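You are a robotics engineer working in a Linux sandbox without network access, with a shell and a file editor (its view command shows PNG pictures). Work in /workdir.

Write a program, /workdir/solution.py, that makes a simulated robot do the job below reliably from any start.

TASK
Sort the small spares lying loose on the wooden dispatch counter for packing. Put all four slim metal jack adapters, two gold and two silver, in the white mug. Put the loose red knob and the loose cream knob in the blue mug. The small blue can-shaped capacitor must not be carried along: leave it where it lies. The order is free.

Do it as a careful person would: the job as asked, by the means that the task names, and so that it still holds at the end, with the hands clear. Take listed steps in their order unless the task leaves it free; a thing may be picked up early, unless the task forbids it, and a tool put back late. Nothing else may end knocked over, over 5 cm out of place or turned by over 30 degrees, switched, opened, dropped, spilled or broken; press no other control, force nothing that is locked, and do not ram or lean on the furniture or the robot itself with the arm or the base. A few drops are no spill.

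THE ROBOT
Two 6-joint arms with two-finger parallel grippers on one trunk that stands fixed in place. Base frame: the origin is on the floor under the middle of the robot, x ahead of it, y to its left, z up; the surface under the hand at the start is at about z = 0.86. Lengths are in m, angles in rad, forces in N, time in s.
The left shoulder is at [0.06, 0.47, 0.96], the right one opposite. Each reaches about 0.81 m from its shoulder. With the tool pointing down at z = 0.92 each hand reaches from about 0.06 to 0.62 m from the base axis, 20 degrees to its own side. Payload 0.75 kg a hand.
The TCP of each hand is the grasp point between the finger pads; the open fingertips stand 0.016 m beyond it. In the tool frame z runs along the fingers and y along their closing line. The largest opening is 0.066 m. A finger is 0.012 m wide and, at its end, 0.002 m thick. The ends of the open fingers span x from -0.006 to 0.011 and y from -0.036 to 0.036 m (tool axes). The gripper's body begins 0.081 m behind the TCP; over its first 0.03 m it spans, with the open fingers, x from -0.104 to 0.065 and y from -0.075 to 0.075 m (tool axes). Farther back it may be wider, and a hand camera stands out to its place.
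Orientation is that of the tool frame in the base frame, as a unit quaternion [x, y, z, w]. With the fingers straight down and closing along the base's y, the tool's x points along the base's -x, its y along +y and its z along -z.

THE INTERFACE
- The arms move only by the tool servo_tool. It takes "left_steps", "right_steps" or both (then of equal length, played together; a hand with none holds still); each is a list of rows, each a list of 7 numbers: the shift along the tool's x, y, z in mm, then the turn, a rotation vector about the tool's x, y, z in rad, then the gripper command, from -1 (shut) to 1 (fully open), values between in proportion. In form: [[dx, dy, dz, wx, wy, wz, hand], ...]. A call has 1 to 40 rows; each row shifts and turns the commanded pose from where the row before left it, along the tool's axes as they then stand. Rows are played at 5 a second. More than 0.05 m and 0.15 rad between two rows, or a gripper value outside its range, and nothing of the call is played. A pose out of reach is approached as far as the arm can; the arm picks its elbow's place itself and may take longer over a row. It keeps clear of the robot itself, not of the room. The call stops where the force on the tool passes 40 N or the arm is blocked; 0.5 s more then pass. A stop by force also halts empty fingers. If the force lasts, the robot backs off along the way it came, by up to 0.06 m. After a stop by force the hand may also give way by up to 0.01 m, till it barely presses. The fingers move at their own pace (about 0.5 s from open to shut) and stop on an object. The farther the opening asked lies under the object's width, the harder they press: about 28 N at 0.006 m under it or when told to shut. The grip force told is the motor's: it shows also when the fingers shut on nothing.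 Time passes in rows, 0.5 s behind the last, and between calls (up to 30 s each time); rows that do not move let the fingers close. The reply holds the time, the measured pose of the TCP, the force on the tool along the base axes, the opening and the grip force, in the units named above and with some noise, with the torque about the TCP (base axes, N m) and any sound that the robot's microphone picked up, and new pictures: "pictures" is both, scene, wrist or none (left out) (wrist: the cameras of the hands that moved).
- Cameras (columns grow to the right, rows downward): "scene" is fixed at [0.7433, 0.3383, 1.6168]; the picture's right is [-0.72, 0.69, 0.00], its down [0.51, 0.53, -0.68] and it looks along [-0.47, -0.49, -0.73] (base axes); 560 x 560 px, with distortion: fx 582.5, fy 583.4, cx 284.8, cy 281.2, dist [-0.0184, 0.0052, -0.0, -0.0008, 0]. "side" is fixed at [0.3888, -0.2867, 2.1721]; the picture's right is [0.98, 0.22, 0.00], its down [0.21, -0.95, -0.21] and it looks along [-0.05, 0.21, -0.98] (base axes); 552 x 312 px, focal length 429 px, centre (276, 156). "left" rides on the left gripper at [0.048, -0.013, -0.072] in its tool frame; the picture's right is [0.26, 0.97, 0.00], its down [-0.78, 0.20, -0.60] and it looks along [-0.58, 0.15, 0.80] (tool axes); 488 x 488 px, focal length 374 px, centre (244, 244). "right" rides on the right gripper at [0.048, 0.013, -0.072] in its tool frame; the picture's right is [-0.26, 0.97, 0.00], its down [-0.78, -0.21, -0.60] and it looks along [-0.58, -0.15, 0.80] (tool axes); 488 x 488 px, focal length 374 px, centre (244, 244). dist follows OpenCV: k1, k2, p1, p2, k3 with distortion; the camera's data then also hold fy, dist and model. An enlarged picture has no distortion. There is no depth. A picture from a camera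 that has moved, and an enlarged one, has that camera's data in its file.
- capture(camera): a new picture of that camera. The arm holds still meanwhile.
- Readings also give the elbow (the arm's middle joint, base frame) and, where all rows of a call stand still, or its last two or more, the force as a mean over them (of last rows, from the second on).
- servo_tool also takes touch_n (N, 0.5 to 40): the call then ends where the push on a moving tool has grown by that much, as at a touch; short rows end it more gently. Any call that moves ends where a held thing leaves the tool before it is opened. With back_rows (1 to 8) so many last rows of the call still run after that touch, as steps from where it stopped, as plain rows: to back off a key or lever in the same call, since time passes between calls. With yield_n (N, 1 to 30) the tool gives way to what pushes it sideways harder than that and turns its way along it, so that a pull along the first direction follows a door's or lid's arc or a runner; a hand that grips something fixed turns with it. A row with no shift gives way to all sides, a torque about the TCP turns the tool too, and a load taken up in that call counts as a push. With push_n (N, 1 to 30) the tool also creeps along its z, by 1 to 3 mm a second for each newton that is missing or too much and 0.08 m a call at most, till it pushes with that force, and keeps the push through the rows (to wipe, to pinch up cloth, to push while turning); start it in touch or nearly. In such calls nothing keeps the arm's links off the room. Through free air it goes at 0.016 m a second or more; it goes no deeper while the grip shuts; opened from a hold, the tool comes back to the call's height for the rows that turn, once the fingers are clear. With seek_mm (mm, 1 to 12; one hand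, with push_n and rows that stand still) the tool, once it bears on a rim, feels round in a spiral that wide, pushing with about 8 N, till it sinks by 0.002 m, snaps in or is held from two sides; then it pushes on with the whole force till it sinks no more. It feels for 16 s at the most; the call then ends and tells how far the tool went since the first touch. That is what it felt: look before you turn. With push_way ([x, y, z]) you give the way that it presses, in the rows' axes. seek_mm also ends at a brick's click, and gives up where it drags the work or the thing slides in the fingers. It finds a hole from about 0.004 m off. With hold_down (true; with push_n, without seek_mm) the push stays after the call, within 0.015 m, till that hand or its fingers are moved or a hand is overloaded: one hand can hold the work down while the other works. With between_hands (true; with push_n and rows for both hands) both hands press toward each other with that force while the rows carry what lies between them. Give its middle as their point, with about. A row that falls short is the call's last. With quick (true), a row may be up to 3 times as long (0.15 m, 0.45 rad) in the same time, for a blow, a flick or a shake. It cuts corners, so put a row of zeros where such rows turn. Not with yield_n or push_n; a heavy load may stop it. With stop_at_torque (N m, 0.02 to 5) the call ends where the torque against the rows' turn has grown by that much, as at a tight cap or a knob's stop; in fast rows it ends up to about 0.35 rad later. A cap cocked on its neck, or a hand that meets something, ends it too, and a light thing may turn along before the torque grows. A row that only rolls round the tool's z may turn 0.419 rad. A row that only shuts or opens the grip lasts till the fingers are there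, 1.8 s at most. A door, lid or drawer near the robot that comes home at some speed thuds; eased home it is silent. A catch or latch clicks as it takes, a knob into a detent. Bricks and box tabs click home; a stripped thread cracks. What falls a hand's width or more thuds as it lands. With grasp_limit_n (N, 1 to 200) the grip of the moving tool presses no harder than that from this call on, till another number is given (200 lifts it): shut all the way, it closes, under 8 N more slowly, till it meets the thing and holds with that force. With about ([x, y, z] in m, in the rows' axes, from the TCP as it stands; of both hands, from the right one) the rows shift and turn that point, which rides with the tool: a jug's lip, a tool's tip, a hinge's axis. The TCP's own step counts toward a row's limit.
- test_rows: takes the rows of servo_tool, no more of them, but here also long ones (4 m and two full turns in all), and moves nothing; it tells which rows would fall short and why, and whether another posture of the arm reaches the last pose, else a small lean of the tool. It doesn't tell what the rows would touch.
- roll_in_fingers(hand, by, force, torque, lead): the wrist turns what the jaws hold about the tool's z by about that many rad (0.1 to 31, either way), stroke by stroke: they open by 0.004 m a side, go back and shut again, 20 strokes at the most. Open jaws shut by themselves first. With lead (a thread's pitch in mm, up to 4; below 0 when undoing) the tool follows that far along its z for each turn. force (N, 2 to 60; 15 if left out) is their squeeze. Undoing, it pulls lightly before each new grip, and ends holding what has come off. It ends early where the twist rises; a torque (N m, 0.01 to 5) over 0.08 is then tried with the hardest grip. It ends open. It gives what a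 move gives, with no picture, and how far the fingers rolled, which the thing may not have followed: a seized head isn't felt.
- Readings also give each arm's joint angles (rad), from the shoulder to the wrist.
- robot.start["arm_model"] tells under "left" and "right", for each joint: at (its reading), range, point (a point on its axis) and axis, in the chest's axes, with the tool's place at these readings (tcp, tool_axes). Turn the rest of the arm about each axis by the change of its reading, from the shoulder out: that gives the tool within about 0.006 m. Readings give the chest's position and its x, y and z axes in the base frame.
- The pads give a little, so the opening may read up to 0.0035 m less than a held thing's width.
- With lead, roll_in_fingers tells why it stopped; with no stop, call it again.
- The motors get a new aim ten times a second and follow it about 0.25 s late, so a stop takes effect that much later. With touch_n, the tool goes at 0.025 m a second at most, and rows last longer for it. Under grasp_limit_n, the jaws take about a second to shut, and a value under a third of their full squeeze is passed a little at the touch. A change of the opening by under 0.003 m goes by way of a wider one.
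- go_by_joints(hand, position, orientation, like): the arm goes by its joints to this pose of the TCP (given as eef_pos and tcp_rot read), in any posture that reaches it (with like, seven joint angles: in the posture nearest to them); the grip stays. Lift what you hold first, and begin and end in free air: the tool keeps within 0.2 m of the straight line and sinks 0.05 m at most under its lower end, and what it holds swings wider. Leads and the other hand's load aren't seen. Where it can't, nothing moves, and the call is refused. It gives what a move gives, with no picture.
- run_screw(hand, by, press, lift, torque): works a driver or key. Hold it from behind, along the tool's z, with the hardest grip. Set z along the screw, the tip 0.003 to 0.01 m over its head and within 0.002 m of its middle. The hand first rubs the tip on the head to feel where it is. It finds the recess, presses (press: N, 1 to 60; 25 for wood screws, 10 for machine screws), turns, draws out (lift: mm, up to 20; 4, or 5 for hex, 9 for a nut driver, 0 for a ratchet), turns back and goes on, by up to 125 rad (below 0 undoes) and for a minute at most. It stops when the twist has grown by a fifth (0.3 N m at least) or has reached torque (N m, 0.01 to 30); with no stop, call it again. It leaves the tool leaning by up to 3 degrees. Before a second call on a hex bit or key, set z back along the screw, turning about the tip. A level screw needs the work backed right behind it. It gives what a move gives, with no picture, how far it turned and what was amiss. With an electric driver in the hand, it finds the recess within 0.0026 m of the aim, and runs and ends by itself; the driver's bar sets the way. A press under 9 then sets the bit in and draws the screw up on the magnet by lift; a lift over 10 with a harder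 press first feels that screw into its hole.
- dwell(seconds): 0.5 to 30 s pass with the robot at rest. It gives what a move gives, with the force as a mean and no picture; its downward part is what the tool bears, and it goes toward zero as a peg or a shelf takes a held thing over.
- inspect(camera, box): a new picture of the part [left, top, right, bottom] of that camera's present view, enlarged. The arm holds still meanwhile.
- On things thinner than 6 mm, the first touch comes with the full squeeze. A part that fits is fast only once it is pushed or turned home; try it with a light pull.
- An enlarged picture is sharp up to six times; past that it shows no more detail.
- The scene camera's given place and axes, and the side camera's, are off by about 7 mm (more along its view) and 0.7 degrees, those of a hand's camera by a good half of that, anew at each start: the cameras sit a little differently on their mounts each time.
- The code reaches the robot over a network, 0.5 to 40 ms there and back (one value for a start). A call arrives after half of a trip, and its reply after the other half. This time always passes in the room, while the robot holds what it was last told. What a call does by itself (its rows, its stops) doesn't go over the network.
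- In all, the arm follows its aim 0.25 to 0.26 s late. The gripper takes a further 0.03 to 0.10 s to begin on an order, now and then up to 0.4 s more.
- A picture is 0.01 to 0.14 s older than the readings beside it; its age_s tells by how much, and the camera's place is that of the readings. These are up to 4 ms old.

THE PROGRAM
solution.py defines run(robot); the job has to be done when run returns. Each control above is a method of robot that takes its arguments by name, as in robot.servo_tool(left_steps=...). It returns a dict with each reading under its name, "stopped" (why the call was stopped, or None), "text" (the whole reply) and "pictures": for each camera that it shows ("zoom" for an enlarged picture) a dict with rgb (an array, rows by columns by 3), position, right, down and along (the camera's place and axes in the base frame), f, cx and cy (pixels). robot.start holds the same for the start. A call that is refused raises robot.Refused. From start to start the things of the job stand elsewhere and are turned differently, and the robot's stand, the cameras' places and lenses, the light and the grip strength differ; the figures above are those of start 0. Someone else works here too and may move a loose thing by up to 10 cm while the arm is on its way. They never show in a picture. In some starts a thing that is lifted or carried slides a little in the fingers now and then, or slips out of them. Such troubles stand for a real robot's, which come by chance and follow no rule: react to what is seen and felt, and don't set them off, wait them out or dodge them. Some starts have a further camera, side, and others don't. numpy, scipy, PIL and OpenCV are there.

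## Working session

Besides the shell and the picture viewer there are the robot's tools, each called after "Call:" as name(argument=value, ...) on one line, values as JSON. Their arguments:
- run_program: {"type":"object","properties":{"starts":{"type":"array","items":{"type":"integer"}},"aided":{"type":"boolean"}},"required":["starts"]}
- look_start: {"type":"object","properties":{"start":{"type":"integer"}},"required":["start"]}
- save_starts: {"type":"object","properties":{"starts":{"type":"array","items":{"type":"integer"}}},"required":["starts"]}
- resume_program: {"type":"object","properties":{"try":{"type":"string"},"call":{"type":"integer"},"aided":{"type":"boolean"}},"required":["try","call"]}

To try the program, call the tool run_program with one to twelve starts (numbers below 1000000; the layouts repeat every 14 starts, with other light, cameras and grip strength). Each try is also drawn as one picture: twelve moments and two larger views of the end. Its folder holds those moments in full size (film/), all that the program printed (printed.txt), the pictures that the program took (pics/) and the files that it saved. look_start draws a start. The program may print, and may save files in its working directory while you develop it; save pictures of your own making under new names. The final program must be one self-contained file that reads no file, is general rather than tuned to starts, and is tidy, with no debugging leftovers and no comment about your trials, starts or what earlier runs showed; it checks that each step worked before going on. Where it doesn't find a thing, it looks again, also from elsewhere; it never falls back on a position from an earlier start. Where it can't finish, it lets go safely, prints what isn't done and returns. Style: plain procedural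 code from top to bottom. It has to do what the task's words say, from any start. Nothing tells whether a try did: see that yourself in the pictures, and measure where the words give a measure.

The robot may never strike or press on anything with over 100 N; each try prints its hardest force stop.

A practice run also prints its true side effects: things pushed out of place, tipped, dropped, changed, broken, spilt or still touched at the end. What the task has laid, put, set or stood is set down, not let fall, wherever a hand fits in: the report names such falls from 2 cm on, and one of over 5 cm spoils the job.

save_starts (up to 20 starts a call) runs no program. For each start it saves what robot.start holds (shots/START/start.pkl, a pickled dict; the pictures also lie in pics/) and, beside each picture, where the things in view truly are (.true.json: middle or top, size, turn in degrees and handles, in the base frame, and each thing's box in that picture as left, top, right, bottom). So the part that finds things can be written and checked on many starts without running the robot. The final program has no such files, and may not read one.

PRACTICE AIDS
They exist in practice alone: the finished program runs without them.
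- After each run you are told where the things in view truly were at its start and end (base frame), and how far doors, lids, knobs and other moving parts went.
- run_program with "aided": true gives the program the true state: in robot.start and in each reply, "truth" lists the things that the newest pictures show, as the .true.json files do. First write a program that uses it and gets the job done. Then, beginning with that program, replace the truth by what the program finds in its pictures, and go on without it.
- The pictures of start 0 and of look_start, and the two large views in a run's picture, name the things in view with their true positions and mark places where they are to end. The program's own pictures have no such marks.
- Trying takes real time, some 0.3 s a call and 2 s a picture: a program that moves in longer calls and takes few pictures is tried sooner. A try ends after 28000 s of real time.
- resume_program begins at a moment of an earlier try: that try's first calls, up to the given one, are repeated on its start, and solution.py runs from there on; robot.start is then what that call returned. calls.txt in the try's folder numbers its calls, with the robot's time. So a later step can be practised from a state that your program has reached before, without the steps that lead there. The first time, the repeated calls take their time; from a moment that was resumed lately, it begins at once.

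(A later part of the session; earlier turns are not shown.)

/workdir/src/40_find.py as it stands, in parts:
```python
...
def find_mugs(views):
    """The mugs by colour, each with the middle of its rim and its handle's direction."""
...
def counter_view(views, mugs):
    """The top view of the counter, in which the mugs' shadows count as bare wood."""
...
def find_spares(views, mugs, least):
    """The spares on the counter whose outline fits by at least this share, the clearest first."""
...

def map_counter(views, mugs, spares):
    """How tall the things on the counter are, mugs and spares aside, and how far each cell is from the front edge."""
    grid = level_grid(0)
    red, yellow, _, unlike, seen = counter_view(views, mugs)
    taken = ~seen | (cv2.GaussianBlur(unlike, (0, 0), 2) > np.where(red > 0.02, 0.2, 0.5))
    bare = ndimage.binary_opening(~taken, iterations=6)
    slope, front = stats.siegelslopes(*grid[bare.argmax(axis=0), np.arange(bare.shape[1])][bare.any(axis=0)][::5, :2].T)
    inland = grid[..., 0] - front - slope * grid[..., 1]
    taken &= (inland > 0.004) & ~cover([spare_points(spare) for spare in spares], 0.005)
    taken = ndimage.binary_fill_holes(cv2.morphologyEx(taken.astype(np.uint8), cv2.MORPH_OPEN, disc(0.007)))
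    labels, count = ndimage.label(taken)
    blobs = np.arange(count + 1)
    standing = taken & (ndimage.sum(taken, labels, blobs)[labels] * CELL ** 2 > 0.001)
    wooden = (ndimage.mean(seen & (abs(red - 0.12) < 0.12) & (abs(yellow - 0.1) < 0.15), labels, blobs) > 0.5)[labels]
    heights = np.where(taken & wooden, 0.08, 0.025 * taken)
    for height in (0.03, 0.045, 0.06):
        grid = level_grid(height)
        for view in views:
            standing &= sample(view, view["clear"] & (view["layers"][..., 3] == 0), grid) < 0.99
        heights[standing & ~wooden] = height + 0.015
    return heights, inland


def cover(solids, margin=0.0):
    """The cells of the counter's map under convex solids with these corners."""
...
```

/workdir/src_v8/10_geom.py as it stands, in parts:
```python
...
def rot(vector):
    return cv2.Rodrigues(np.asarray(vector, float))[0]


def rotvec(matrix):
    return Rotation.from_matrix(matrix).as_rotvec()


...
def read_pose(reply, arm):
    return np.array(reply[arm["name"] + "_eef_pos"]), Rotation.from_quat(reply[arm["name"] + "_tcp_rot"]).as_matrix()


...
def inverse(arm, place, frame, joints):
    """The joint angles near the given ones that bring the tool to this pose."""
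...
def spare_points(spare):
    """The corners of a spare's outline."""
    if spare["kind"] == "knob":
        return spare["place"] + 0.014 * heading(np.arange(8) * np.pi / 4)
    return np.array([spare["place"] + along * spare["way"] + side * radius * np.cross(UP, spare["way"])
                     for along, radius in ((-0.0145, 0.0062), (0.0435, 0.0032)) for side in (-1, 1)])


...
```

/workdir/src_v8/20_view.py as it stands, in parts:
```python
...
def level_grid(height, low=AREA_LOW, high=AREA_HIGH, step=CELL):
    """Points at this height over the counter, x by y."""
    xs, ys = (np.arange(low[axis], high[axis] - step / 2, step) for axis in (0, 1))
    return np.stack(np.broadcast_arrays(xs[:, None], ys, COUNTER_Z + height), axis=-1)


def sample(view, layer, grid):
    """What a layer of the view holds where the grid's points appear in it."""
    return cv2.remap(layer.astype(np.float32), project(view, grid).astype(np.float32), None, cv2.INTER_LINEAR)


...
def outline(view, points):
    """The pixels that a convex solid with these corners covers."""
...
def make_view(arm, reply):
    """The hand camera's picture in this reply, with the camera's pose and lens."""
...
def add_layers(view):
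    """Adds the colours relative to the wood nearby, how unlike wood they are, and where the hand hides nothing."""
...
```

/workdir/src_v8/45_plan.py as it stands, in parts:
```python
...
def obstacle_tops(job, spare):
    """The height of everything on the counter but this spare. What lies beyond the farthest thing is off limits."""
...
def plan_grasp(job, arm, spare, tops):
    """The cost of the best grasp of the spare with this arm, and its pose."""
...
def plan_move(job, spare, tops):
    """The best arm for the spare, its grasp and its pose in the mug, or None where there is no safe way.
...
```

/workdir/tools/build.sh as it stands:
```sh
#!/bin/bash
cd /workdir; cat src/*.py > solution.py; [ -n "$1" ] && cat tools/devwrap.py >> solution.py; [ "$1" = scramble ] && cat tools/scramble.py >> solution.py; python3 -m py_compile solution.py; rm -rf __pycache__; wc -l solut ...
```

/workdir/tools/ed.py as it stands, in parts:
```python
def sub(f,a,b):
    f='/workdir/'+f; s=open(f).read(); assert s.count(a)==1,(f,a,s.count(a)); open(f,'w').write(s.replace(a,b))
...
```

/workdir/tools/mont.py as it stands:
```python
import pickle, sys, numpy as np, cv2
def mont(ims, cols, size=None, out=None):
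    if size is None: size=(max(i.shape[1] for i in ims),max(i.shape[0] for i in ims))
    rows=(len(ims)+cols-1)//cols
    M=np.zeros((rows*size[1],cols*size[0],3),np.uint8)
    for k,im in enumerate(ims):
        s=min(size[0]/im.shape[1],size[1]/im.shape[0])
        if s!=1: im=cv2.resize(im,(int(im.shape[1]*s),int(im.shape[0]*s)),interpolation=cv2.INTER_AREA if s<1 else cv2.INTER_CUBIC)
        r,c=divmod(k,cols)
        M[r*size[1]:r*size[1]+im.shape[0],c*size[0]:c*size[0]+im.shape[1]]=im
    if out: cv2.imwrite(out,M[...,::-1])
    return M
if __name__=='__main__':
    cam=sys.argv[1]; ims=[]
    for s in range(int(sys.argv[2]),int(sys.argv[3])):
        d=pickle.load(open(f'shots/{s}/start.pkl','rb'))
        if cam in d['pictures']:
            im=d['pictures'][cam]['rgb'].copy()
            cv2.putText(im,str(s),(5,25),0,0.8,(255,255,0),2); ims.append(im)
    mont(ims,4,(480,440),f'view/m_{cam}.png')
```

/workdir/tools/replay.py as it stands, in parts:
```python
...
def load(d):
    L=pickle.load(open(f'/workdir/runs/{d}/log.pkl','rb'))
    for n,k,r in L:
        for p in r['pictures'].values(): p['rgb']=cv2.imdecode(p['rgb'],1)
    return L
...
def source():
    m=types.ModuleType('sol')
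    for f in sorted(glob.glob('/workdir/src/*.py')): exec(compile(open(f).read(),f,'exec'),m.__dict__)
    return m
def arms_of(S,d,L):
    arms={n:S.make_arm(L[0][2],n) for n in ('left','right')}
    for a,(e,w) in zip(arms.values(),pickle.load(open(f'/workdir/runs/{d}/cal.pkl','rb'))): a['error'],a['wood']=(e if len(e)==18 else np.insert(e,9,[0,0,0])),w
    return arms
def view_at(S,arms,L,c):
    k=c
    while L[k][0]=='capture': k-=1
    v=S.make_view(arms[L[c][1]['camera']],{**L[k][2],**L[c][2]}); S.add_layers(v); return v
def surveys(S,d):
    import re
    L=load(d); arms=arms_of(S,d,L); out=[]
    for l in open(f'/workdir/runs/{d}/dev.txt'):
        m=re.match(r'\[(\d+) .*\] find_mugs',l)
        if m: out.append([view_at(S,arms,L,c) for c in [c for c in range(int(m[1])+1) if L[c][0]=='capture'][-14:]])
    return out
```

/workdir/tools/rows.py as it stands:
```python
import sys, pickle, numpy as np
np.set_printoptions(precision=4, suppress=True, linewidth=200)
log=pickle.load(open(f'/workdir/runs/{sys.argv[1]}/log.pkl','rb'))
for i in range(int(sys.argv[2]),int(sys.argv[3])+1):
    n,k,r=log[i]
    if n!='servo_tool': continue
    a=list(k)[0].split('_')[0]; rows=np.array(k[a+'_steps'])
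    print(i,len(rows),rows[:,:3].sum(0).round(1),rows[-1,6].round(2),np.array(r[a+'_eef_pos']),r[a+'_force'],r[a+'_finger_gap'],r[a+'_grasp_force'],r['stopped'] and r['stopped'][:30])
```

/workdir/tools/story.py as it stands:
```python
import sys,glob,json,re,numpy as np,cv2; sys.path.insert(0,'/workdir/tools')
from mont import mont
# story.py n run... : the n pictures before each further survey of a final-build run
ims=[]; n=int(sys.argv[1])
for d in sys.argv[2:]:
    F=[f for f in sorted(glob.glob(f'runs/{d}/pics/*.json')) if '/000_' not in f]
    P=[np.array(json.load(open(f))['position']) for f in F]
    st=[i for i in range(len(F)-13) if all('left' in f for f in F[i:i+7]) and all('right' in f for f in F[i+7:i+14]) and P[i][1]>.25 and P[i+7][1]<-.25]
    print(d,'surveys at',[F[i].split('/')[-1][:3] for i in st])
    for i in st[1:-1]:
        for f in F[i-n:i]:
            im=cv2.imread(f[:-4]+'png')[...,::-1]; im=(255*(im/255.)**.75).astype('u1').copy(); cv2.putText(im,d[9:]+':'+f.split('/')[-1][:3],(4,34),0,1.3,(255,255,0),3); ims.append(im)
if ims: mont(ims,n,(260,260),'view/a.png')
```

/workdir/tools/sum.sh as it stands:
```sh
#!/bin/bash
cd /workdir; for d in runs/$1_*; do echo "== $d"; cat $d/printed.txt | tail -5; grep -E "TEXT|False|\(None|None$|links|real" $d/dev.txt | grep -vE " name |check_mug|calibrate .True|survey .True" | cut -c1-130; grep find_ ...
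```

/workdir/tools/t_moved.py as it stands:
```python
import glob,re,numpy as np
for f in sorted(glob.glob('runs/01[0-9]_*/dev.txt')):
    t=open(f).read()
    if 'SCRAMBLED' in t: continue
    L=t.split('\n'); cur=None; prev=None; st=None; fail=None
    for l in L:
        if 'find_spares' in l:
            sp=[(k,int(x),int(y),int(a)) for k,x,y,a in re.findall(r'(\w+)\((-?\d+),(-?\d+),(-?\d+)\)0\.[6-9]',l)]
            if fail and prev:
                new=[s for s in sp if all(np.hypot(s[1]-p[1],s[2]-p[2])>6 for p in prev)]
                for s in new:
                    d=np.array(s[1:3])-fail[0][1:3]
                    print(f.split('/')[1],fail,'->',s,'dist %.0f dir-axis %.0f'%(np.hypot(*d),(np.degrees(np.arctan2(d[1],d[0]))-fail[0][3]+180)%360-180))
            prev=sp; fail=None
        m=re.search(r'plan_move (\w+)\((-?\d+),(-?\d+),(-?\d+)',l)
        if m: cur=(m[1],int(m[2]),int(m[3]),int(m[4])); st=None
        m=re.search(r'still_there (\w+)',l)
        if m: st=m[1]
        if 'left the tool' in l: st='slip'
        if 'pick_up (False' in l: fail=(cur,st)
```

View /workdir/view/a.png

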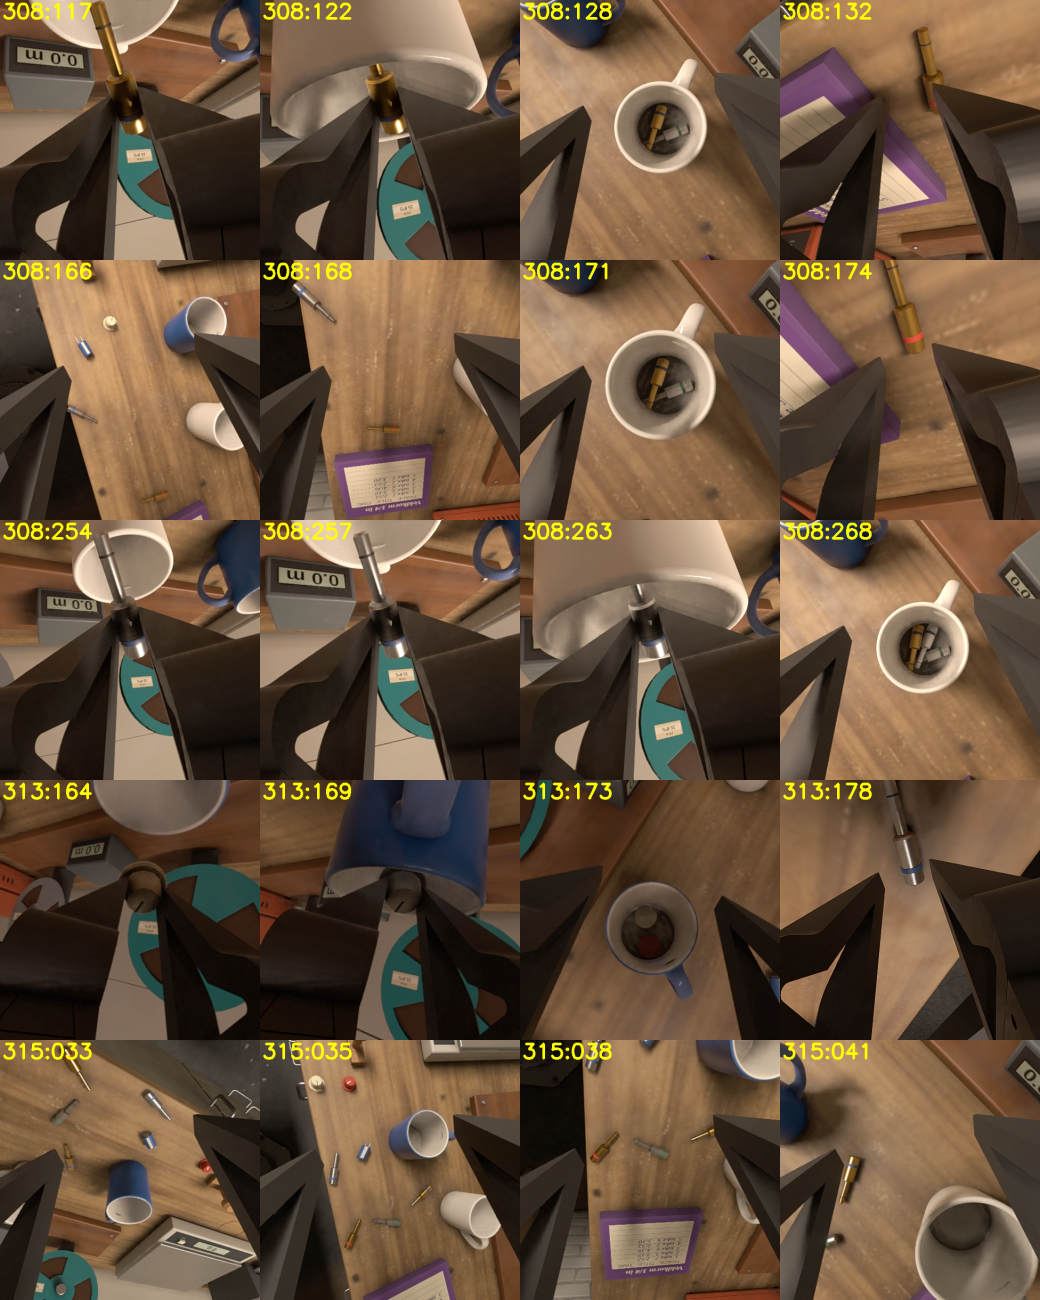

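```bash
cd /workdir && sed -n 165,182p runs/020_start308/calls.txt | tr '\n' ';'; echo; sed -n 172,186p runs/020_start313/calls.txt | tr '\n' ';'; tools/build.sh dev
```

```text
165 319.5 s servo_tool;166 319.5 s capture;167 323.9 s servo_tool;168 328.0 s servo_tool;169 328.1 s capture;170 331.0 s servo_tool;171 331.0 s capture;172 334.6 s servo_tool;173 334.6 s capture;174 337.2 s servo_tool;175 337.2 s capture;176 342.4 s servo_tool;177 342.4 s capture;178 347.3 s servo_tool;179 347.4 s capture;180 349.9 s servo_tool;181 349.9 s capture;182 359.6 s servo_tool;
172 333.2 s servo_tool;173 336.9 s servo_tool;174 337.0 s capture;175 339.9 s servo_tool;176 339.9 s capture;177 343.5 s servo_tool;178 343.5 s capture;179 346.0 s servo_tool;180 346.1 s capture;181 351.2 s servo_tool;182 351.2 s capture;183 356.4 s servo_tool;184 356.4 s capture;185 358.8 s servo_tool;186 358.8 s capture;1088 solution.py
```

Call:
run_program(starts=[308,313])

```text
start 308: the program ran to its end; ended at 380 s after 204 calls; force stops 0; side effects: none; picture: runs/021_start308/film.png
truly, at the start (base frame, m): jack adapter middle [0.43, -0.134, 0.866], turned -72.0 degrees; mug middle [0.584, -0.12, 0.907], turned 27.0 degrees; jack adapter middle [0.49, -0.082, 0.866], turned 175.0 degrees; jack adapter middle [0.343, -0.263, 0.866], turned -100.0 degrees; jack adapter middle [0.33, -0.041, 0.866], turned 46.0 degrees; spare knob middle [0.459, 0.014, 0.869], turned -90.0 degrees; mug middle [0.58, 0.047, 0.907], turned -45.0 degrees; spare knob middle [0.428, 0.113, 0.869], turned -27.0 degrees; capacitor middle [0.365, 0.083, 0.869], turned 17.0 degrees; rubber stamp middle [0.41, 0.23, 0.896], turned 90.0 degrees; tape box middle [0.43, -0.388, 0.87], turned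 94.0 degrees; scale tare button middle [0.584, 0.25, 0.909], slid to -0.0 (shut 0.0, open 0.004); ink pad middle [0.41, 0.37, 0.866], turned 93.0 degrees
truly, at the end (base frame, m): jack adapter middle [0.559, -0.119, 0.876], turned 120.0 degrees; mug middle [0.584, -0.12, 0.907], turned 27.0 degrees; jack adapter middle [0.564, -0.14, 0.873], turned 52.0 degrees; jack adapter middle [0.567, -0.129, 0.877], turned -61.0 degrees; jack adapter middle [0.566, -0.121, 0.886], turned -22.0 degrees; spare knob middle [0.581, 0.05, 0.876], turned -82.0 degrees; mug middle [0.58, 0.047, 0.907], turned -45.0 degrees; spare knob middle [0.558, 0.07, 0.876], turned -21.0 degrees; capacitor middle [0.365, 0.083, 0.869], turned 17.0 degrees; tape box middle [0.43, -0.388, 0.87], turned 94.0 degrees; ink pad middle [0.41, 0.37, 0.866], turned 93.0 degrees; compact disc case middle [0.43, -0.67, 0.865], turned 100.0 degrees; wrapper power switch middle [0.537, -0.56, 0.899], turned to -0.0 degrees (shut 0.0, open 38.0); wrapper seal button middle [0.546, -0.62, 0.903], slid to -0.0 (shut 0.0, open 0.004); rubber stamp middle [0.41, 0.23, 0.896], turned 90.0 degrees; scale tare button middle [0.584, 0.25, 0.909], slid to -0.0 (shut 0.0, open 0.004)
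truly, parts that move: scale tare button slides from 0 (shut) to 4 (open) mm: -0 at the start, -0 to -0 on the way, -0 at the end; top label drawer slides from 0 (shut) to 368 (open) mm: 0 at the start, 0 to 0 on the way, 0 at the end; rewinder feed reel turns from 0 (shut) to 360 (open) degrees: 0 at the start, 0 to 0 on the way, 0 at the end; rewinder crank turns from 0 (shut) to 360 (open) degrees: 0 at the start, 0 to 0 on the way, 0 at the end; top shirt drawer slides from 0 (shut) to 368 (open) mm: 0 at the start, 0 to 0 on the way, 0 at the end; shrink wrapper hood turns from 0 (shut) to 70 (open) degrees: -0 at the start, -0 to -0 on the way, -0 at the end; wrapper power switch turns from 0 (shut) to 38 (open) degrees: -0 at the start, -0 to -0 on the way, -0 at the end; wrapper seal button slides from 0 (shut) to 4 (open) mm: -0 at the start, -0 to -0 on the way, -0 at the end

start 313: the program ran to its end; ended at 478 s after 241 calls; force stops 0; side effects: none; picture: runs/021_start313/film.png
truly, at the start (base frame, m): jack adapter middle [0.373, -0.196, 0.866], turned 119.0 degrees; mug middle [0.57, -0.293, 0.907], turned -90.0 degrees; jack adapter middle [0.42, -0.301, 0.866], turned 61.0 degrees; jack adapter middle [0.336, -0.286, 0.866], turned 144.0 degrees; jack adapter middle [0.394, -0.07, 0.866], turned 33.0 degrees; spare knob middle [0.444, -0.157, 0.869], turned -60.0 degrees; mug middle [0.565, 0.031, 0.907], turned 147.0 degrees; spare knob middle [0.424, 0.099, 0.869], turned -147.0 degrees; capacitor middle [0.4, 0.01, 0.869], turned 30.0 degrees; ink pad middle [0.41, 0.37, 0.866], turned 93.0 degrees; dispatch card middle [0.41, 0.65, 0.86], turned 90.0 degrees; rubber stamp middle [0.41, 0.23, 0.896], turned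 90.0 degrees; scale tare button middle [0.584, 0.25, 0.909], slid to -0.0 (shut 0.0, open 0.004); printer print button middle [0.715, 0.635, 0.974], slid to -0.0 (shut 0.0, open 0.004); tape box middle [0.43, -0.472, 0.87], turned 94.0 degrees; parcel scale middle [0.71, 0.35, 0.887], turned -90.0 degrees
truly, at the end (base frame, m): jack adapter middle [0.568, -0.262, 0.873], turned 95.0 degrees; mug middle [0.57, -0.293, 0.907], turned -90.0 degrees; jack adapter middle [0.568, -0.287, 0.876], turned 84.0 degrees; jack adapter middle [0.568, -0.275, 0.873], turned -96.0 degrees; jack adapter middle [0.577, -0.284, 0.888], turned 180.0 degrees; spare knob middle [0.569, 0.04, 0.878], turned 159.0 degrees; mug middle [0.565, 0.031, 0.907], turned 147.0 degrees; spare knob middle [0.599, 0.019, 0.876], turned -137.0 degrees; capacitor middle [0.4, 0.01, 0.869], turned 30.0 degrees; tape box middle [0.43, -0.472, 0.87], turned 94.0 degrees; ink pad middle [0.41, 0.37, 0.866], turned 93.0 degrees; dispatch card middle [0.41, 0.65, 0.86], turned 90.0 degrees; compact disc case middle [0.43, -0.67, 0.865], turned 100.0 degrees; wrapper power switch middle [0.537, -0.56, 0.899], turned to -0.0 degrees (shut 0.0, open 38.0); rubber stamp middle [0.41, 0.23, 0.896], turned 90.0 degrees; wrapper seal button middle [0.546, -0.62, 0.903], slid to -0.0 (shut 0.0, open 0.004)
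truly, parts that move: scale tare button slides from 0 (shut) to 4 (open) mm: -0 at the start, -0 to -0 on the way, -0 at the end; printer print button slides from 0 (shut) to 4 (open) mm: -0 at the start, -0 to -0 on the way, -0 at the end; wrapper power switch turns from 0 (shut) to 38 (open) degrees: -0 at the start, -0 to -0 on the way, -0 at the end; top label drawer slides from 0 (shut) to 368 (open) mm: 0 at the start, 0 to 0 on the way, 0 at the end; rewinder feed reel turns from 0 (shut) to 360 (open) degrees: 0 at the start, 0 to 0 on the way, 0 at the end; top shirt drawer slides from 0 (shut) to 368 (open) mm: 0 at the start, 0 to 0 on the way, 0 at the end; rewinder crank turns from 0 (shut) to 360 (open) degrees: 0 at the start, 0 to 0 on the way, 0 at the end; shrink wrapper hood turns from 0 (shut) to 70 (open) degrees: -0 at the start, -0 to -0 on the way, -0 at the end
```

```bash
cd /workdir && tools/sum.sh 021; python3 tools/t_moved.py | grep ^021; python3 - <<'E'
import glob
for d,want in (('020_start308',('128','132','138','171','174','184','272')),('020_start313',('173','178','189'))):
    C=[l.split() for l in open(f'runs/{d}/calls.txt')]
    caps=[c for c in C if c[-1]=='capture']; F=[f.split('/')[-1][:3] for f in sorted(glob.glob(f'runs/{d}/pics/*.json')) if '/000_' not in f]
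    print(d,len(caps),len(F),[(f,c[0],c[1]) for f,c in zip(F,caps) if f in want])
E
sed -n 120,128p runs/020_start308/calls.txt | tr '\n' ';'; echo; sed -n 154,167p runs/020_start308/calls.txt | tr '\n' ';'; echo;  sed -n 160,174p runs/020_start313/calls.txt | tr '\n' ';'
```

```text
== runs/021_start308
[30 t=58.6] calibrate links 72 marks 3637 miss 0.24
[204 t=380.5] real 975 cpu 26
adapter(326,-33,-45)0.64 | mug 0.44 0.45 | chg 0.286 0.294 
== runs/021_start313
[30 t=57.9] calibrate links 83 marks 3916 miss 0.27
[155 t=296.5]    TEXT ['stopped in row 1 (right hand): the held thing left the tool; the commanded pose is now the measured one']
[156 t=298.1] pick_up (False, 0.0263)
[241 t=477.6] real 1210 cpu 31
| mug 0.63 0.65 | chg 0.218 0.396 
020_start308 108 108 [('128', '105', '197.6'), ('132', '108', '205.1'), ('138', '113', '215.5'), ('171', '142', '274.6'), ('174', '145', '281.6'), ('184', '154', '297.6'), ('272', '234', '456.2')]
020_start313 77 77 [('173', '145', '272.4'), ('178', '149', '287.8'), ('189', '159', '307.1')]
120 229.8 s servo_tool;121 229.8 s capture;122 234.8 s servo_tool;123 234.8 s capture;124 237.2 s servo_tool;125 237.2 s capture;126 241.8 s servo_tool;127 245.5 s servo_tool;128 245.5 s capture;
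154 297.6 s capture;155 300.6 s servo_tool;156 300.6 s capture;157 304.1 s servo_tool;158 304.2 s capture;159 306.7 s servo_tool;160 306.8 s capture;161 311.9 s servo_tool;162 311.9 s capture;163 316.9 s servo_tool;164 316.9 s capture;165 319.5 s servo_tool;166 319.5 s capture;167 323.9 s servo_tool;
160 309.8 s servo_tool;161 309.8 s capture;162 313.4 s servo_tool;163 313.4 s capture;164 315.9 s servo_tool;165 315.9 s capture;166 321.1 s servo_tool;167 321.1 s capture;168 326.3 s servo_tool;169 326.3 s capture;170 328.6 s servo_tool;171 328.6 s capture;172 333.2 s servo_tool;173 336.9 s servo_tool;174 337.0 s capture;
```

```bash
cd /workdir && sed -n 106,113p runs/020_start308/calls.txt | tr '\n' ';'; echo; sed -n 142,154p runs/020_start308/calls.txt | tr '\n' ';'; echo;  sed -n 146,159p runs/020_start313/calls.txt | tr '\n' ';'; echo; python3 tools/rows.py 021_start313 148 156 | cut -c1-170
cat > solution.py <<'E'
def run(robot):
    print([robot.start.get("right_" + k) for k in ("eef_pos", "force", "finger_gap", "grasp_force")], robot.start.get("stopped"))
    r = robot.capture(camera="right")
    for t in r.get("truth", []):
        if "adapter" in t["name"]:
            print(t["centre"], t["yaw"])
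E
```

```text
106 202.8 s servo_tool;107 205.1 s servo_tool;108 205.1 s capture;109 206.5 s servo_tool;110 208.6 s servo_tool;111 211.7 s servo_tool;112 215.5 s servo_tool;113 215.5 s capture;
142 274.6 s capture;143 279.2 s servo_tool;144 281.5 s servo_tool;145 281.6 s capture;146 282.7 s servo_tool;147 283.6 s servo_tool;148 284.4 s servo_tool;149 285.9 s servo_tool;150 288.4 s servo_tool;151 289.9 s servo_tool;152 293.5 s servo_tool;153 297.6 s servo_tool;154 297.6 s capture;
146 279.1 s servo_tool;147 285.3 s servo_tool;148 287.8 s servo_tool;149 287.8 s capture;150 288.7 s servo_tool;151 289.5 s servo_tool;152 291.0 s servo_tool;153 293.6 s servo_tool;154 294.5 s servo_tool;155 295.7 s servo_tool;156 297.2 s servo_tool;157 303.3 s servo_tool;158 307.1 s servo_tool;159 307.1 s capture;
148 9 [ -7.   -4.  124.7] -0.21 [ 0.3884 -0.0626  0.9141] [3.3, 3.3, 5.7] 0.0259 0.1 None
150 2 [ 1.1  0.2 19.9] -0.21 [ 0.3881 -0.0649  0.8941] [3.8, 3.1, 5.8] 0.0259 0.1 None
151 2 [-0.6 -1.2 12.9] -0.21 [ 0.3888 -0.0639  0.8814] [3.6, 3.6, 5.8] 0.0259 0.2 None
152 1 [0.3 0.2 3.2] -0.21 [ 0.3886 -0.0645  0.8777] [3.0, 3.9, 6.1] 0.0259 0.1 None
153 4 [0. 0. 0.] -1.0 [ 0.3885 -0.0643  0.8773] [1.3, 2.0, 6.8] 0.0115 28.0 None
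154 10 [   7.3    4.3 -146.1] -1.0 [ 0.3898 -0.0645  0.9966] [-0.5, -0.6, -7.7] 0.0002 22.0 None
155 2 [  1.6   1.  -27. ] -1.0 [ 0.3902 -0.0643  1.0022] [6.9, 9.5, 6.3] 0.0002 21.8 stopped in row 1 (right hand):
156 4 [0. 0. 0.] -0.21 [ 0.3893 -0.0652  1.0034] [-16.6, -19.2, -7.5] 0.0263 0.0 None
```

```bash
cd /workdir && tools/build.sh && cat > tools/final_views.py <<'E'
import sys,json; sys.path.insert(0,'/workdir/tools')
from replay import *
from scipy.spatial.transform import Rotation
def final_surveys(S,d,dev):
    """Survey views of a final-build run, with joints by IK and the calibration of a dev run on the same start."""
    L=load(dev); arms=arms_of(S,dev,L); ref=[view_at(S,arms,L,c) for c in range(31) if L[c][0]=='capture']
    F=[f for f in sorted(glob.glob(f'runs/{d}/pics/*.json')) if '/000_' not in f]; J=[json.load(open(f)) for f in F]
    st=[i for i in range(len(F)-13) if all('left' in f for f in F[i:i+7]) and all('right' in f for f in F[i+7:i+14]) and J[i]['position'][1]>.25 and J[i+7]['position'][1]<-.25]
    for i in st:
        V=[]
        for r,f,j in zip(ref,F[i:],J[i:]):
            a=r['arm']; n=a['name']; p,R=S.read_pose(r['reply'],a); cp,cR=r['read']
            cR2=S.rot(S.rotvec(np.column_stack([j['right'],j['down'],j['along']]))); T=cR2@cR.T
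            p2,R2=np.array(j['position'])+T@(p-cp),T@R; q=S.inverse(a,p2,R2,r['joints'])
            rep={**r['reply'],n+'_eef_pos':p2,n+'_tcp_rot':Rotation.from_matrix(R2).as_quat(),n+'_joint angles':np.insert(q,2,0),'pictures':{n:{**j,'rgb':cv2.imread(f[:-4]+'png')[...,::-1].copy()}}}
            v=S.make_view(a,rep); S.add_layers(v); V.append(v)
        yield arms,V
if __name__=='__main__':
    S=source(); ims=[]; h=S.has_spare_colours
    def hh(k,r,y,b):
        x=h(k,r,y,b); print('   name',x,k,'blue %.2f gold %.2f'%(np.percentile(r+y,20),np.percentile(y-r,85)),np.median([r,y,b],axis=1)); return x
    S.has_spare_colours=hh
    for arms,V in final_surveys(S,sys.argv[1],sys.argv[2]):
        mugs=S.find_mugs(V); sp=S.find_spares(V,mugs,.35)
        job={'arms':list(arms.values()),'mugs':mugs,'spares':[s for s in sp if s['score']>.45],'failed grasps':[]}
        job['heights'],job['inland']=S.map_counter(V,mugs,job['spares'])
        print([(s['kind'],(s['place'][:2]*1000).round().tolist(),round(float(s['score']),2),S.plan_move(job,s,S.obstacle_tops(job,s)) is not None) for s in sp])
        ims.append((255*S.counter_view(V,mugs)[3][20:270,50:300]).astype('u1'))
    cv2.imwrite('view/a.png',np.hstack(ims))
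E
timeout 550 python3 tools/final_views.py 020_start308 021_start308
```

```text
1011 solution.py
   name True adapter blue -0.46 gold 0.07 [-0.169 -0.188  0.035]
   name True knob blue 0.56 gold -0.62 [ 0.782 -0.036 -0.752]
   name True adapter blue -0.06 gold 0.52 [ 0.017  0.259 -0.135]
   name True adapter blue 0.37 gold 0.43 [ 0.068  0.374 -0.194]
   name True knob blue -0.28 gold 0.05 [-0.136 -0.098  0.329]
   name False knob blue -1.06 gold -0.09 [-0.347 -0.516 -0.299]
   name True adapter blue -0.50 gold -0.05 [-0.142 -0.215 -0.157]
   name False knob blue 0.01 gold 0.04 [ 0.047  0.043 -0.136]
   name False adapter blue -0.80 gold -0.30 [ 0.081 -0.653 -0.225]
   name False adapter blue 0.16 gold 0.10 [ 0.098  0.164 -0.618]
[('adapter', [494.0, -98.0], 0.88, True), ('knob', [463.0, 13.0], 0.86, True), ('adapter', [447.0, -131.0], 0.85, True), ('adapter', [362.0, -267.0], 0.8, True), ('knob', [432.0, 113.0], 0.75, True), ('adapter', [326.0, -34.0], 0.64, True)]
   name True adapter blue 0.39 gold 0.49 [ 0.093  0.431 -0.166]
   name True knob blue -0.28 gold 0.05 [-0.13  -0.097  0.297]
   name True adapter blue -0.47 gold -0.05 [-0.141 -0.215 -0.143]
   name False knob blue -1.05 gold -0.11 [-0.347 -0.513 -0.284]
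   name False knob blue 0.22 gold 0.16 [ 0.114  0.175 -0.537]
   name False adapter blue 0.12 gold 0.11 [ 0.112  0.197 -1.051]
   name False adapter blue 0.22 gold 0.13 [ 0.132  0.215 -0.572]
   name False adapter blue 0.08 gold 0.05 [ 0.057  0.081 -0.935]
[('adapter', [439.0, -249.0], 0.81, True), ('knob', [431.0, 113.0], 0.73, True), ('adapter', [324.0, -32.0], 0.66, True)]
   name True knob blue -0.29 gold 0.05 [-0.135 -0.103  0.326]
   name True adapter blue 0.34 gold 0.47 [ 0.106  0.409 -0.223]
   name False knob blue -1.07 gold -0.12 [-0.368 -0.546 -0.282]
   name True adapter blue -0.48 gold -0.05 [-0.149 -0.224 -0.146]
   name False adapter blue 0.16 gold 0.07 [ 0.109  0.135 -1.076]
   name False adapter blue 0.20 gold 0.12 [ 0.12   0.193 -0.628]
   name False adapter blue -0.06 gold 0.02 [ 0.023 -0.025 -0.837]
[('knob', [432.0, 113.0], 0.74, True), ('adapter', [457.0, -277.0], 0.67, False), ('adapter', [326.0, -33.0], 0.66, True)]
   name True adapter blue 0.47 gold 0.49 [ 0.118  0.449 -0.249]
   name False knob blue -1.07 gold -0.10 [-0.358 -0.51  -0.276]
   name False knob blue -0.82 gold -0.55 [ 0.172 -0.914 -0.355]
   name False adapter blue 0.18 gold 0.10 [ 0.105  0.158 -0.61 ]
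[('adapter', [457.0, -277.0], 0.72, True)]
   name False knob blue -1.03 gold -0.11 [-0.337 -0.509 -0.287]
   name False adapter blue 0.23 gold 0.09 [ 0.11   0.175 -1.137]
   name False adapter blue 0.09 gold 0.08 [ 0.178  0.205 -0.491]
   name False adapter blue 0.13 gold 0.08 [ 0.083  0.13  -1.023]
   name False adapter blue 0.16 gold 0.11 [ 0.108  0.169 -0.575]
   name False adapter blue 0.03 gold 0.07 [ 0.053  0.058 -1.047]
[]
```

View /workdir/view/a.png

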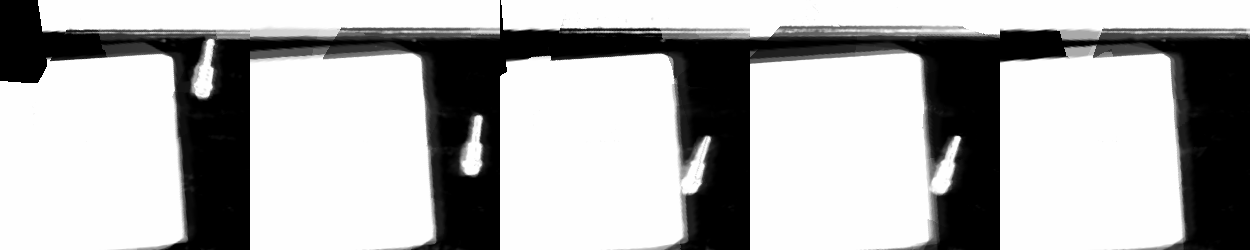

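```bash
cd /workdir; cat > /tmp/t.py <<'E'
import sys; sys.path.insert(0,'/workdir/tools')
from final_views import *
S=source(); ims=[]
for n,(arms,V) in enumerate(final_surveys(S,'020_start308','021_start308')):
    if n not in (2,3): continue
    mugs=S.find_mugs(V); sp=S.find_spares(V,mugs,.5)
    job={'arms':list(arms.values()),'mugs':mugs,'spares':sp,'failed grasps':[]}
    job['heights'],job['inland']=S.map_counter(V,mugs,job['spares'])
    pickle.dump(job,open(f'/tmp/hem_{n}.pkl','wb'))
    s=min(sp,key=lambda s:s['place'][1]); tops=S.obstacle_tops(job,s)
    c,g=S.plan_grasp(job,arms['right'],s,tops); print(n,s,c,g and np.degrees(np.arcsin(g[1][2,:2])))
    im=cv2.applyColorMap((np.clip((tops-.86)/.1,0,1)*255).astype('u1'),cv2.COLORMAP_JET); im[S.cover([S.spare_points(s)])]=255
    ims.append(cv2.resize(im[80:300,130:330],None,fx=2,fy=2,interpolation=0))
    print(((tops[197,205:250]-.86)*1000).round())
cv2.imwrite('view/a.png',np.hstack(ims))
E
python3 /tmp/t.py
```

```text
2 {'kind': 'adapter', 'place': array([ 0.457, -0.277,  0.866]), 'way': array([-0.94 ,  0.342,  0.   ]), 'score': np.float32(0.6677598)} inf [-44.089 -28.   ]
[75. 75. 75. 75. 75. 75. 75. 75. 75. 75. 75. 60. 60. 60. 60. 60. 60. 60. 60. 60. 60. 45. 45. 45. 45. 45.  0.  0.  0.  0.  0.  0.  0.  0.  0.  0.  0.  0.  0.  0.  0.  0.  0.  0.  0.]
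3 {'kind': 'adapter', 'place': array([ 0.457, -0.277,  0.866]), 'way': array([-0.94 ,  0.342,  0.   ]), 'score': np.float32(0.717584)} 22.52426164531895 [-37.832 -28.   ]
[75. 75. 60. 60. 60. 60. 60. 60. 60. 45. 45. 45. 45. 45. 45. 45. 45. 25. 25. 25. 25. 25. 25. 45. 45. 45.  0.  0.  0.  0.  0.  0.  0.  0.  0.  0.  0.  0.  0.  0.  0.  0.  0.  0.  0.]
```

View /workdir/view/a.png

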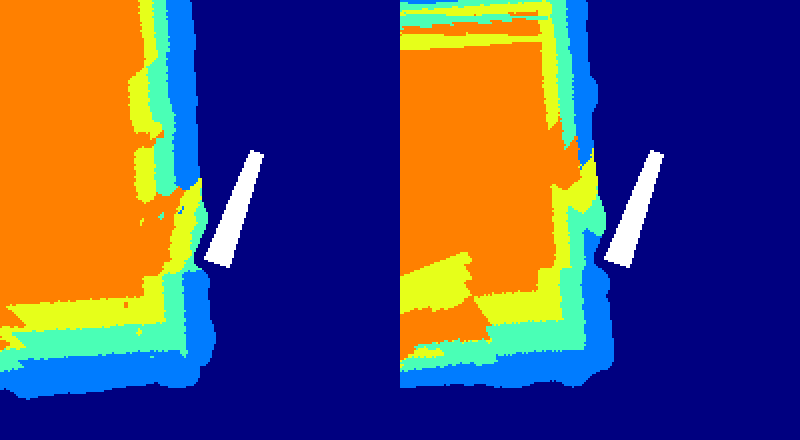

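```bash
cd /workdir && cp -r src src_v9 && python3 - <<'E'
import sys; sys.path.insert(0,'tools')
from ed import *
sub('src/40_find.py','''    for height in (0.03, 0.045, 0.06):
        grid = level_grid(height)
        for view in views:
            standing &= sample(view, view["clear"] & (view["layers"][..., 3] == 0), grid) < 0.99
''','''    for height in (0.03, 0.045, 0.06):
        grid = level_grid(height)
        for view in views:
            standing &= sample(view, open_sight(view, spares), grid) < 0.99
''')
sub('src/40_find.py','''def map_counter(views''','''def open_sight(view, spares):
    """The pixels at which the view reaches down to the wood or to one of these spares."""
    shown = [view["layers"][..., 3] == 0] + [outline(view, spare_points(spare)) for spare in spares]
    return view["clear"] & np.any(shown, axis=0)


def map_counter(views''')
E
python3 /tmp/t.py
```

```text
2 {'kind': 'adapter', 'place': array([ 0.457, -0.277,  0.866]), 'way': array([-0.94 ,  0.342,  0.   ]), 'score': np.float32(0.6677598)} 25.768615307607647 [  0. -16.]
[60. 60. 60. 60. 45. 45. 45. 45. 45. 45. 45. 45. 25. 25. 25. 25. 25. 25. 25. 25. 25. 25. 25. 25. 25. 25.  0.  0.  0.  0.  0.  0.  0.  0.  0.  0.  0.  0.  0.  0.  0.  0.  0.  0.  0.]
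3 {'kind': 'adapter', 'place': array([ 0.457, -0.277,  0.866]), 'way': array([-0.94 ,  0.342,  0.   ]), 'score': np.float32(0.717584)} 19.67273647515579 [-37.832 -28.   ]
[45. 45. 45. 45. 45. 45. 45. 45. 45. 45. 25. 25. 25. 25. 25. 25. 25. 25. 25. 25. 25. 25. 25. 25. 25. 25.  0.  0.  0.  0.  0.  0.  0.  0.  0.  0.  0.  0.  0.  0.  0.  0.  0.  0.  0.]
```

View /workdir/view/a.png

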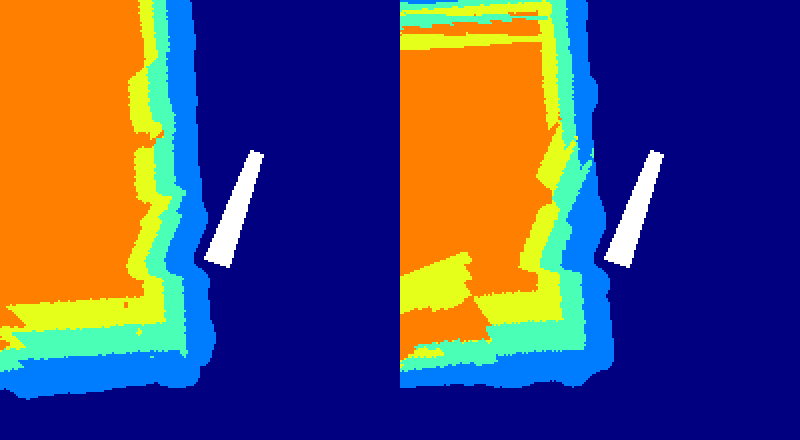

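```bash
cd /workdir && tools/build.sh dev
```

```text
1094 solution.py
```

Call:
resume_program(try="020_start308", call=152)

```text
start 308: the program ran to its end; ended at 814 s after 253 calls; force stops 0; side effects: none; picture: runs/022_start308/film.png
truly, at the start (base frame, m): jack adapter middle [0.43, -0.134, 0.866], turned -72.0 degrees; mug middle [0.584, -0.12, 0.907], turned 27.0 degrees; jack adapter middle [0.49, -0.082, 0.866], turned 175.0 degrees; jack adapter middle [0.343, -0.263, 0.866], turned -100.0 degrees; jack adapter middle [0.33, -0.041, 0.866], turned 46.0 degrees; spare knob middle [0.459, 0.014, 0.869], turned -90.0 degrees; mug middle [0.58, 0.047, 0.907], turned -45.0 degrees; spare knob middle [0.428, 0.113, 0.869], turned -27.0 degrees; capacitor middle [0.365, 0.083, 0.869], turned 17.0 degrees; rubber stamp middle [0.41, 0.23, 0.896], turned 90.0 degrees; tape box middle [0.43, -0.388, 0.87], turned 94.0 degrees; scale tare button middle [0.584, 0.25, 0.909], slid to -0.0 (shut 0.0, open 0.004); ink pad middle [0.41, 0.37, 0.866], turned 93.0 degrees
truly, at the end (base frame, m): jack adapter middle [0.56, -0.119, 0.875], turned 111.0 degrees; mug middle [0.584, -0.12, 0.907], turned 27.0 degrees; jack adapter middle [0.563, -0.137, 0.873], turned -86.0 degrees; jack adapter middle [0.572, -0.127, 0.879], turned -63.0 degrees; jack adapter middle [0.563, -0.121, 0.888], turned -57.0 degrees; spare knob middle [0.559, 0.063, 0.876], turned -81.0 degrees; mug middle [0.58, 0.047, 0.907], turned -45.0 degrees; spare knob middle [0.579, 0.069, 0.878], turned -179.0 degrees; capacitor middle [0.365, 0.083, 0.869], turned 17.0 degrees; ink pad middle [0.41, 0.37, 0.866], turned 93.0 degrees; tape box middle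 [0.43, -0.388, 0.87], turned 94.0 degrees; dispatch card middle [0.41, 0.65, 0.86], turned 90.0 degrees; compact disc case middle [0.43, -0.67, 0.865], turned 100.0 degrees; wrapper power switch middle [0.537, -0.56, 0.899], turned to -0.0 degrees (shut 0.0, open 38.0); wrapper seal button middle [0.546, -0.62, 0.903], slid to -0.0 (shut 0.0, open 0.004); rubber stamp middle [0.41, 0.23, 0.896], turned 90.0 degrees
truly, parts that move: scale tare button slides from 0 (shut) to 4 (open) mm: -0 at the start, -0 to -0 on the way, -0 at the end; top label drawer slides from 0 (shut) to 368 (open) mm: 0 at the start, 0 to 0 on the way, 0 at the end; rewinder feed reel turns from 0 (shut) to 360 (open) degrees: 0 at the start, 0 to 0 on the way, 0 at the end; top shirt drawer slides from 0 (shut) to 368 (open) mm: 0 at the start, 0 to 0 on the way, 0 at the end; rewinder crank turns from 0 (shut) to 360 (open) degrees: 0 at the start, 0 to 0 on the way, 0 at the end; shrink wrapper hood turns from 0 (shut) to 70 (open) degrees: -0 at the start, -0 to -0 on the way, -0 at the end; wrapper power switch turns from 0 (shut) to 38 (open) degrees: -0 at the start, -0 to -0 on the way, -0 at the end; wrapper seal button slides from 0 (shut) to 4 (open) mm: -0 at the start, -0 to -0 on the way, -0 at the end
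Not done: 2 adapter(s) not seen to arrive in the white mug.
Not done: 1 knob(s) not seen to arrive in the blue mug.
```

```bash
cd /workdir && grep -vE " name |check_mug" runs/022_start308/dev.txt | cut -c1-150 | grep -E "plan_move|settle|pick_up|find_spares|TEXT" | head -30
cat > /tmp/t2.py <<'E'
import sys; sys.path.insert(0,'/workdir/tools')
from replay import *
S=source(); new=S.open_sight; ims=[]
for d in ['019_start287','019_start290','019_start302','017_start238']:
    V=surveys(S,d)[0]; mugs=S.find_mugs(V); sp=S.find_spares(V,mugs,.57)
    S.open_sight=new; a=S.map_counter(V,mugs,sp)[0]
    S.open_sight=lambda v,s:new(v,[]); b=S.map_counter(V,mugs,sp)[0]
    print(d,'cells lowered',int((a<b).sum()),'of',int((b>.03).sum()))
E
timeout 400 python3 /tmp/t2.py
```

```text
[29 t=349.4] find_spares knob(432,113,0)0.76 adapter(458,-275,165)0.74 adapter(326,-33,-45)0.65
[29 t=349.4] plan_move knob(432,113,0)0.76 left grasp [0 0 4] release [35  0  0]
[38 t=379.6] settle True n=3 err [-0.1 -0.1 -1.1]
[40 t=383.6] pick_up (True, 0.0188)
[49 t=392.4] settle True n=5 err [ 0.4 -0.1  0.8]
[54 t=401.3] plan_move adapter(458,-275,165)0.74 right grasp [-11 -12 -41] release [25 10 25]
[63 t=421.8] settle True n=3 err [-0.5 -0.3  0. ]
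[64 t=423.3] settle True n=0 err [-1.1 -0.   0.1]
[66 t=427.4] pick_up (True, 0.0113)
[74 t=436.9] settle True n=4 err [0.1 0.5 2.8]
[80 t=447.4] plan_move adapter(326,-33,-45)0.65 right grasp [ 0  0 76] release [35  0  0]
[85 t=462.0] settle True n=2 err [ 0.7 -0.7  0.4]
[87 t=466.1] pick_up (True, 0.0114)
[96 t=476.9] settle True n=5 err [0.6 0.  0.6]
[132 t=548.3] find_spares 
[162 t=613.7] find_spares 
[192 t=676.7] find_spares 
[222 t=741.4] find_spares 
[252 t=805.9] find_spares 
019_start287 cells lowered 2832 of 95858
019_start290 cells lowered 0 of 128485
019_start302 cells lowered 0 of 132705
017_start238 cells lowered 0 of 123285
```

```bash
cd /workdir; cat > /tmp/t2.py <<'E'
import sys; sys.path.insert(0,'/workdir/tools')
from replay import *
S=source(); new=S.open_sight; ims=[]
for d in ['019_start287']:
    V=surveys(S,d)[0]; mugs=S.find_mugs(V); sp=S.find_spares(V,mugs,.57)
    S.open_sight=new; a=S.map_counter(V,mugs,sp)[0]
    S.open_sight=lambda v,s:new(v,[]); b=S.map_counter(V,mugs,sp)[0]
    for h in (b,a):
        im=cv2.applyColorMap((np.clip(h/.1,0,1)*255).astype('u1'),cv2.COLORMAP_JET); im[S.cover([S.spare_points(s) for s in sp])]=255
        for m in mugs.values(): cv2.circle(im,tuple(((m['place'][:2]-S.AREA_LOW)*1000).astype(int)[::-1].tolist()),39,(255,255,255),1)
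        ims.append(im[60:,280:780])
cv2.imwrite('view/a.png',np.hstack(ims))
E
timeout 400 python3 /tmp/t2.py
```

```text
(no output)
```

View /workdir/view/a.png

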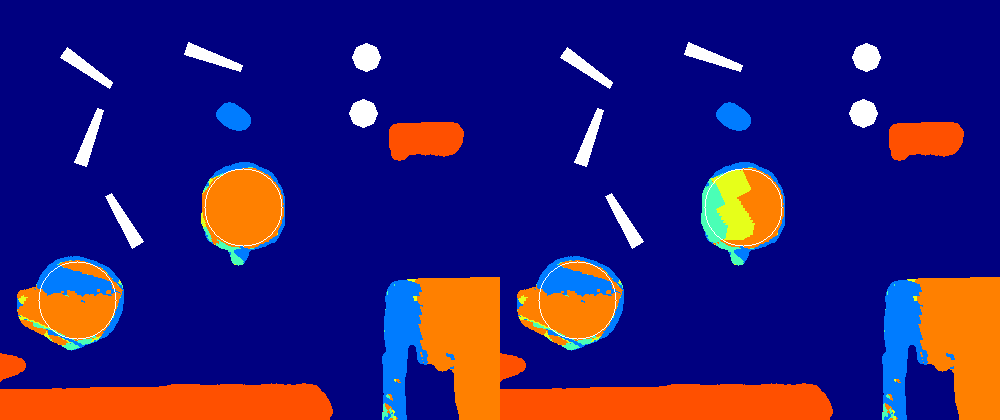

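```bash
cd /workdir && tools/build.sh && awk 'length>120{print FILENAME": "FNR}' solution.py; rm -f final_020.py.txt; grep -c "_SPY\|pickle" solution.py; md5sum solution.py
```

```text
1017 solution.py
0
2a958ef3c06b441de19829aaecdec744  solution.py
```

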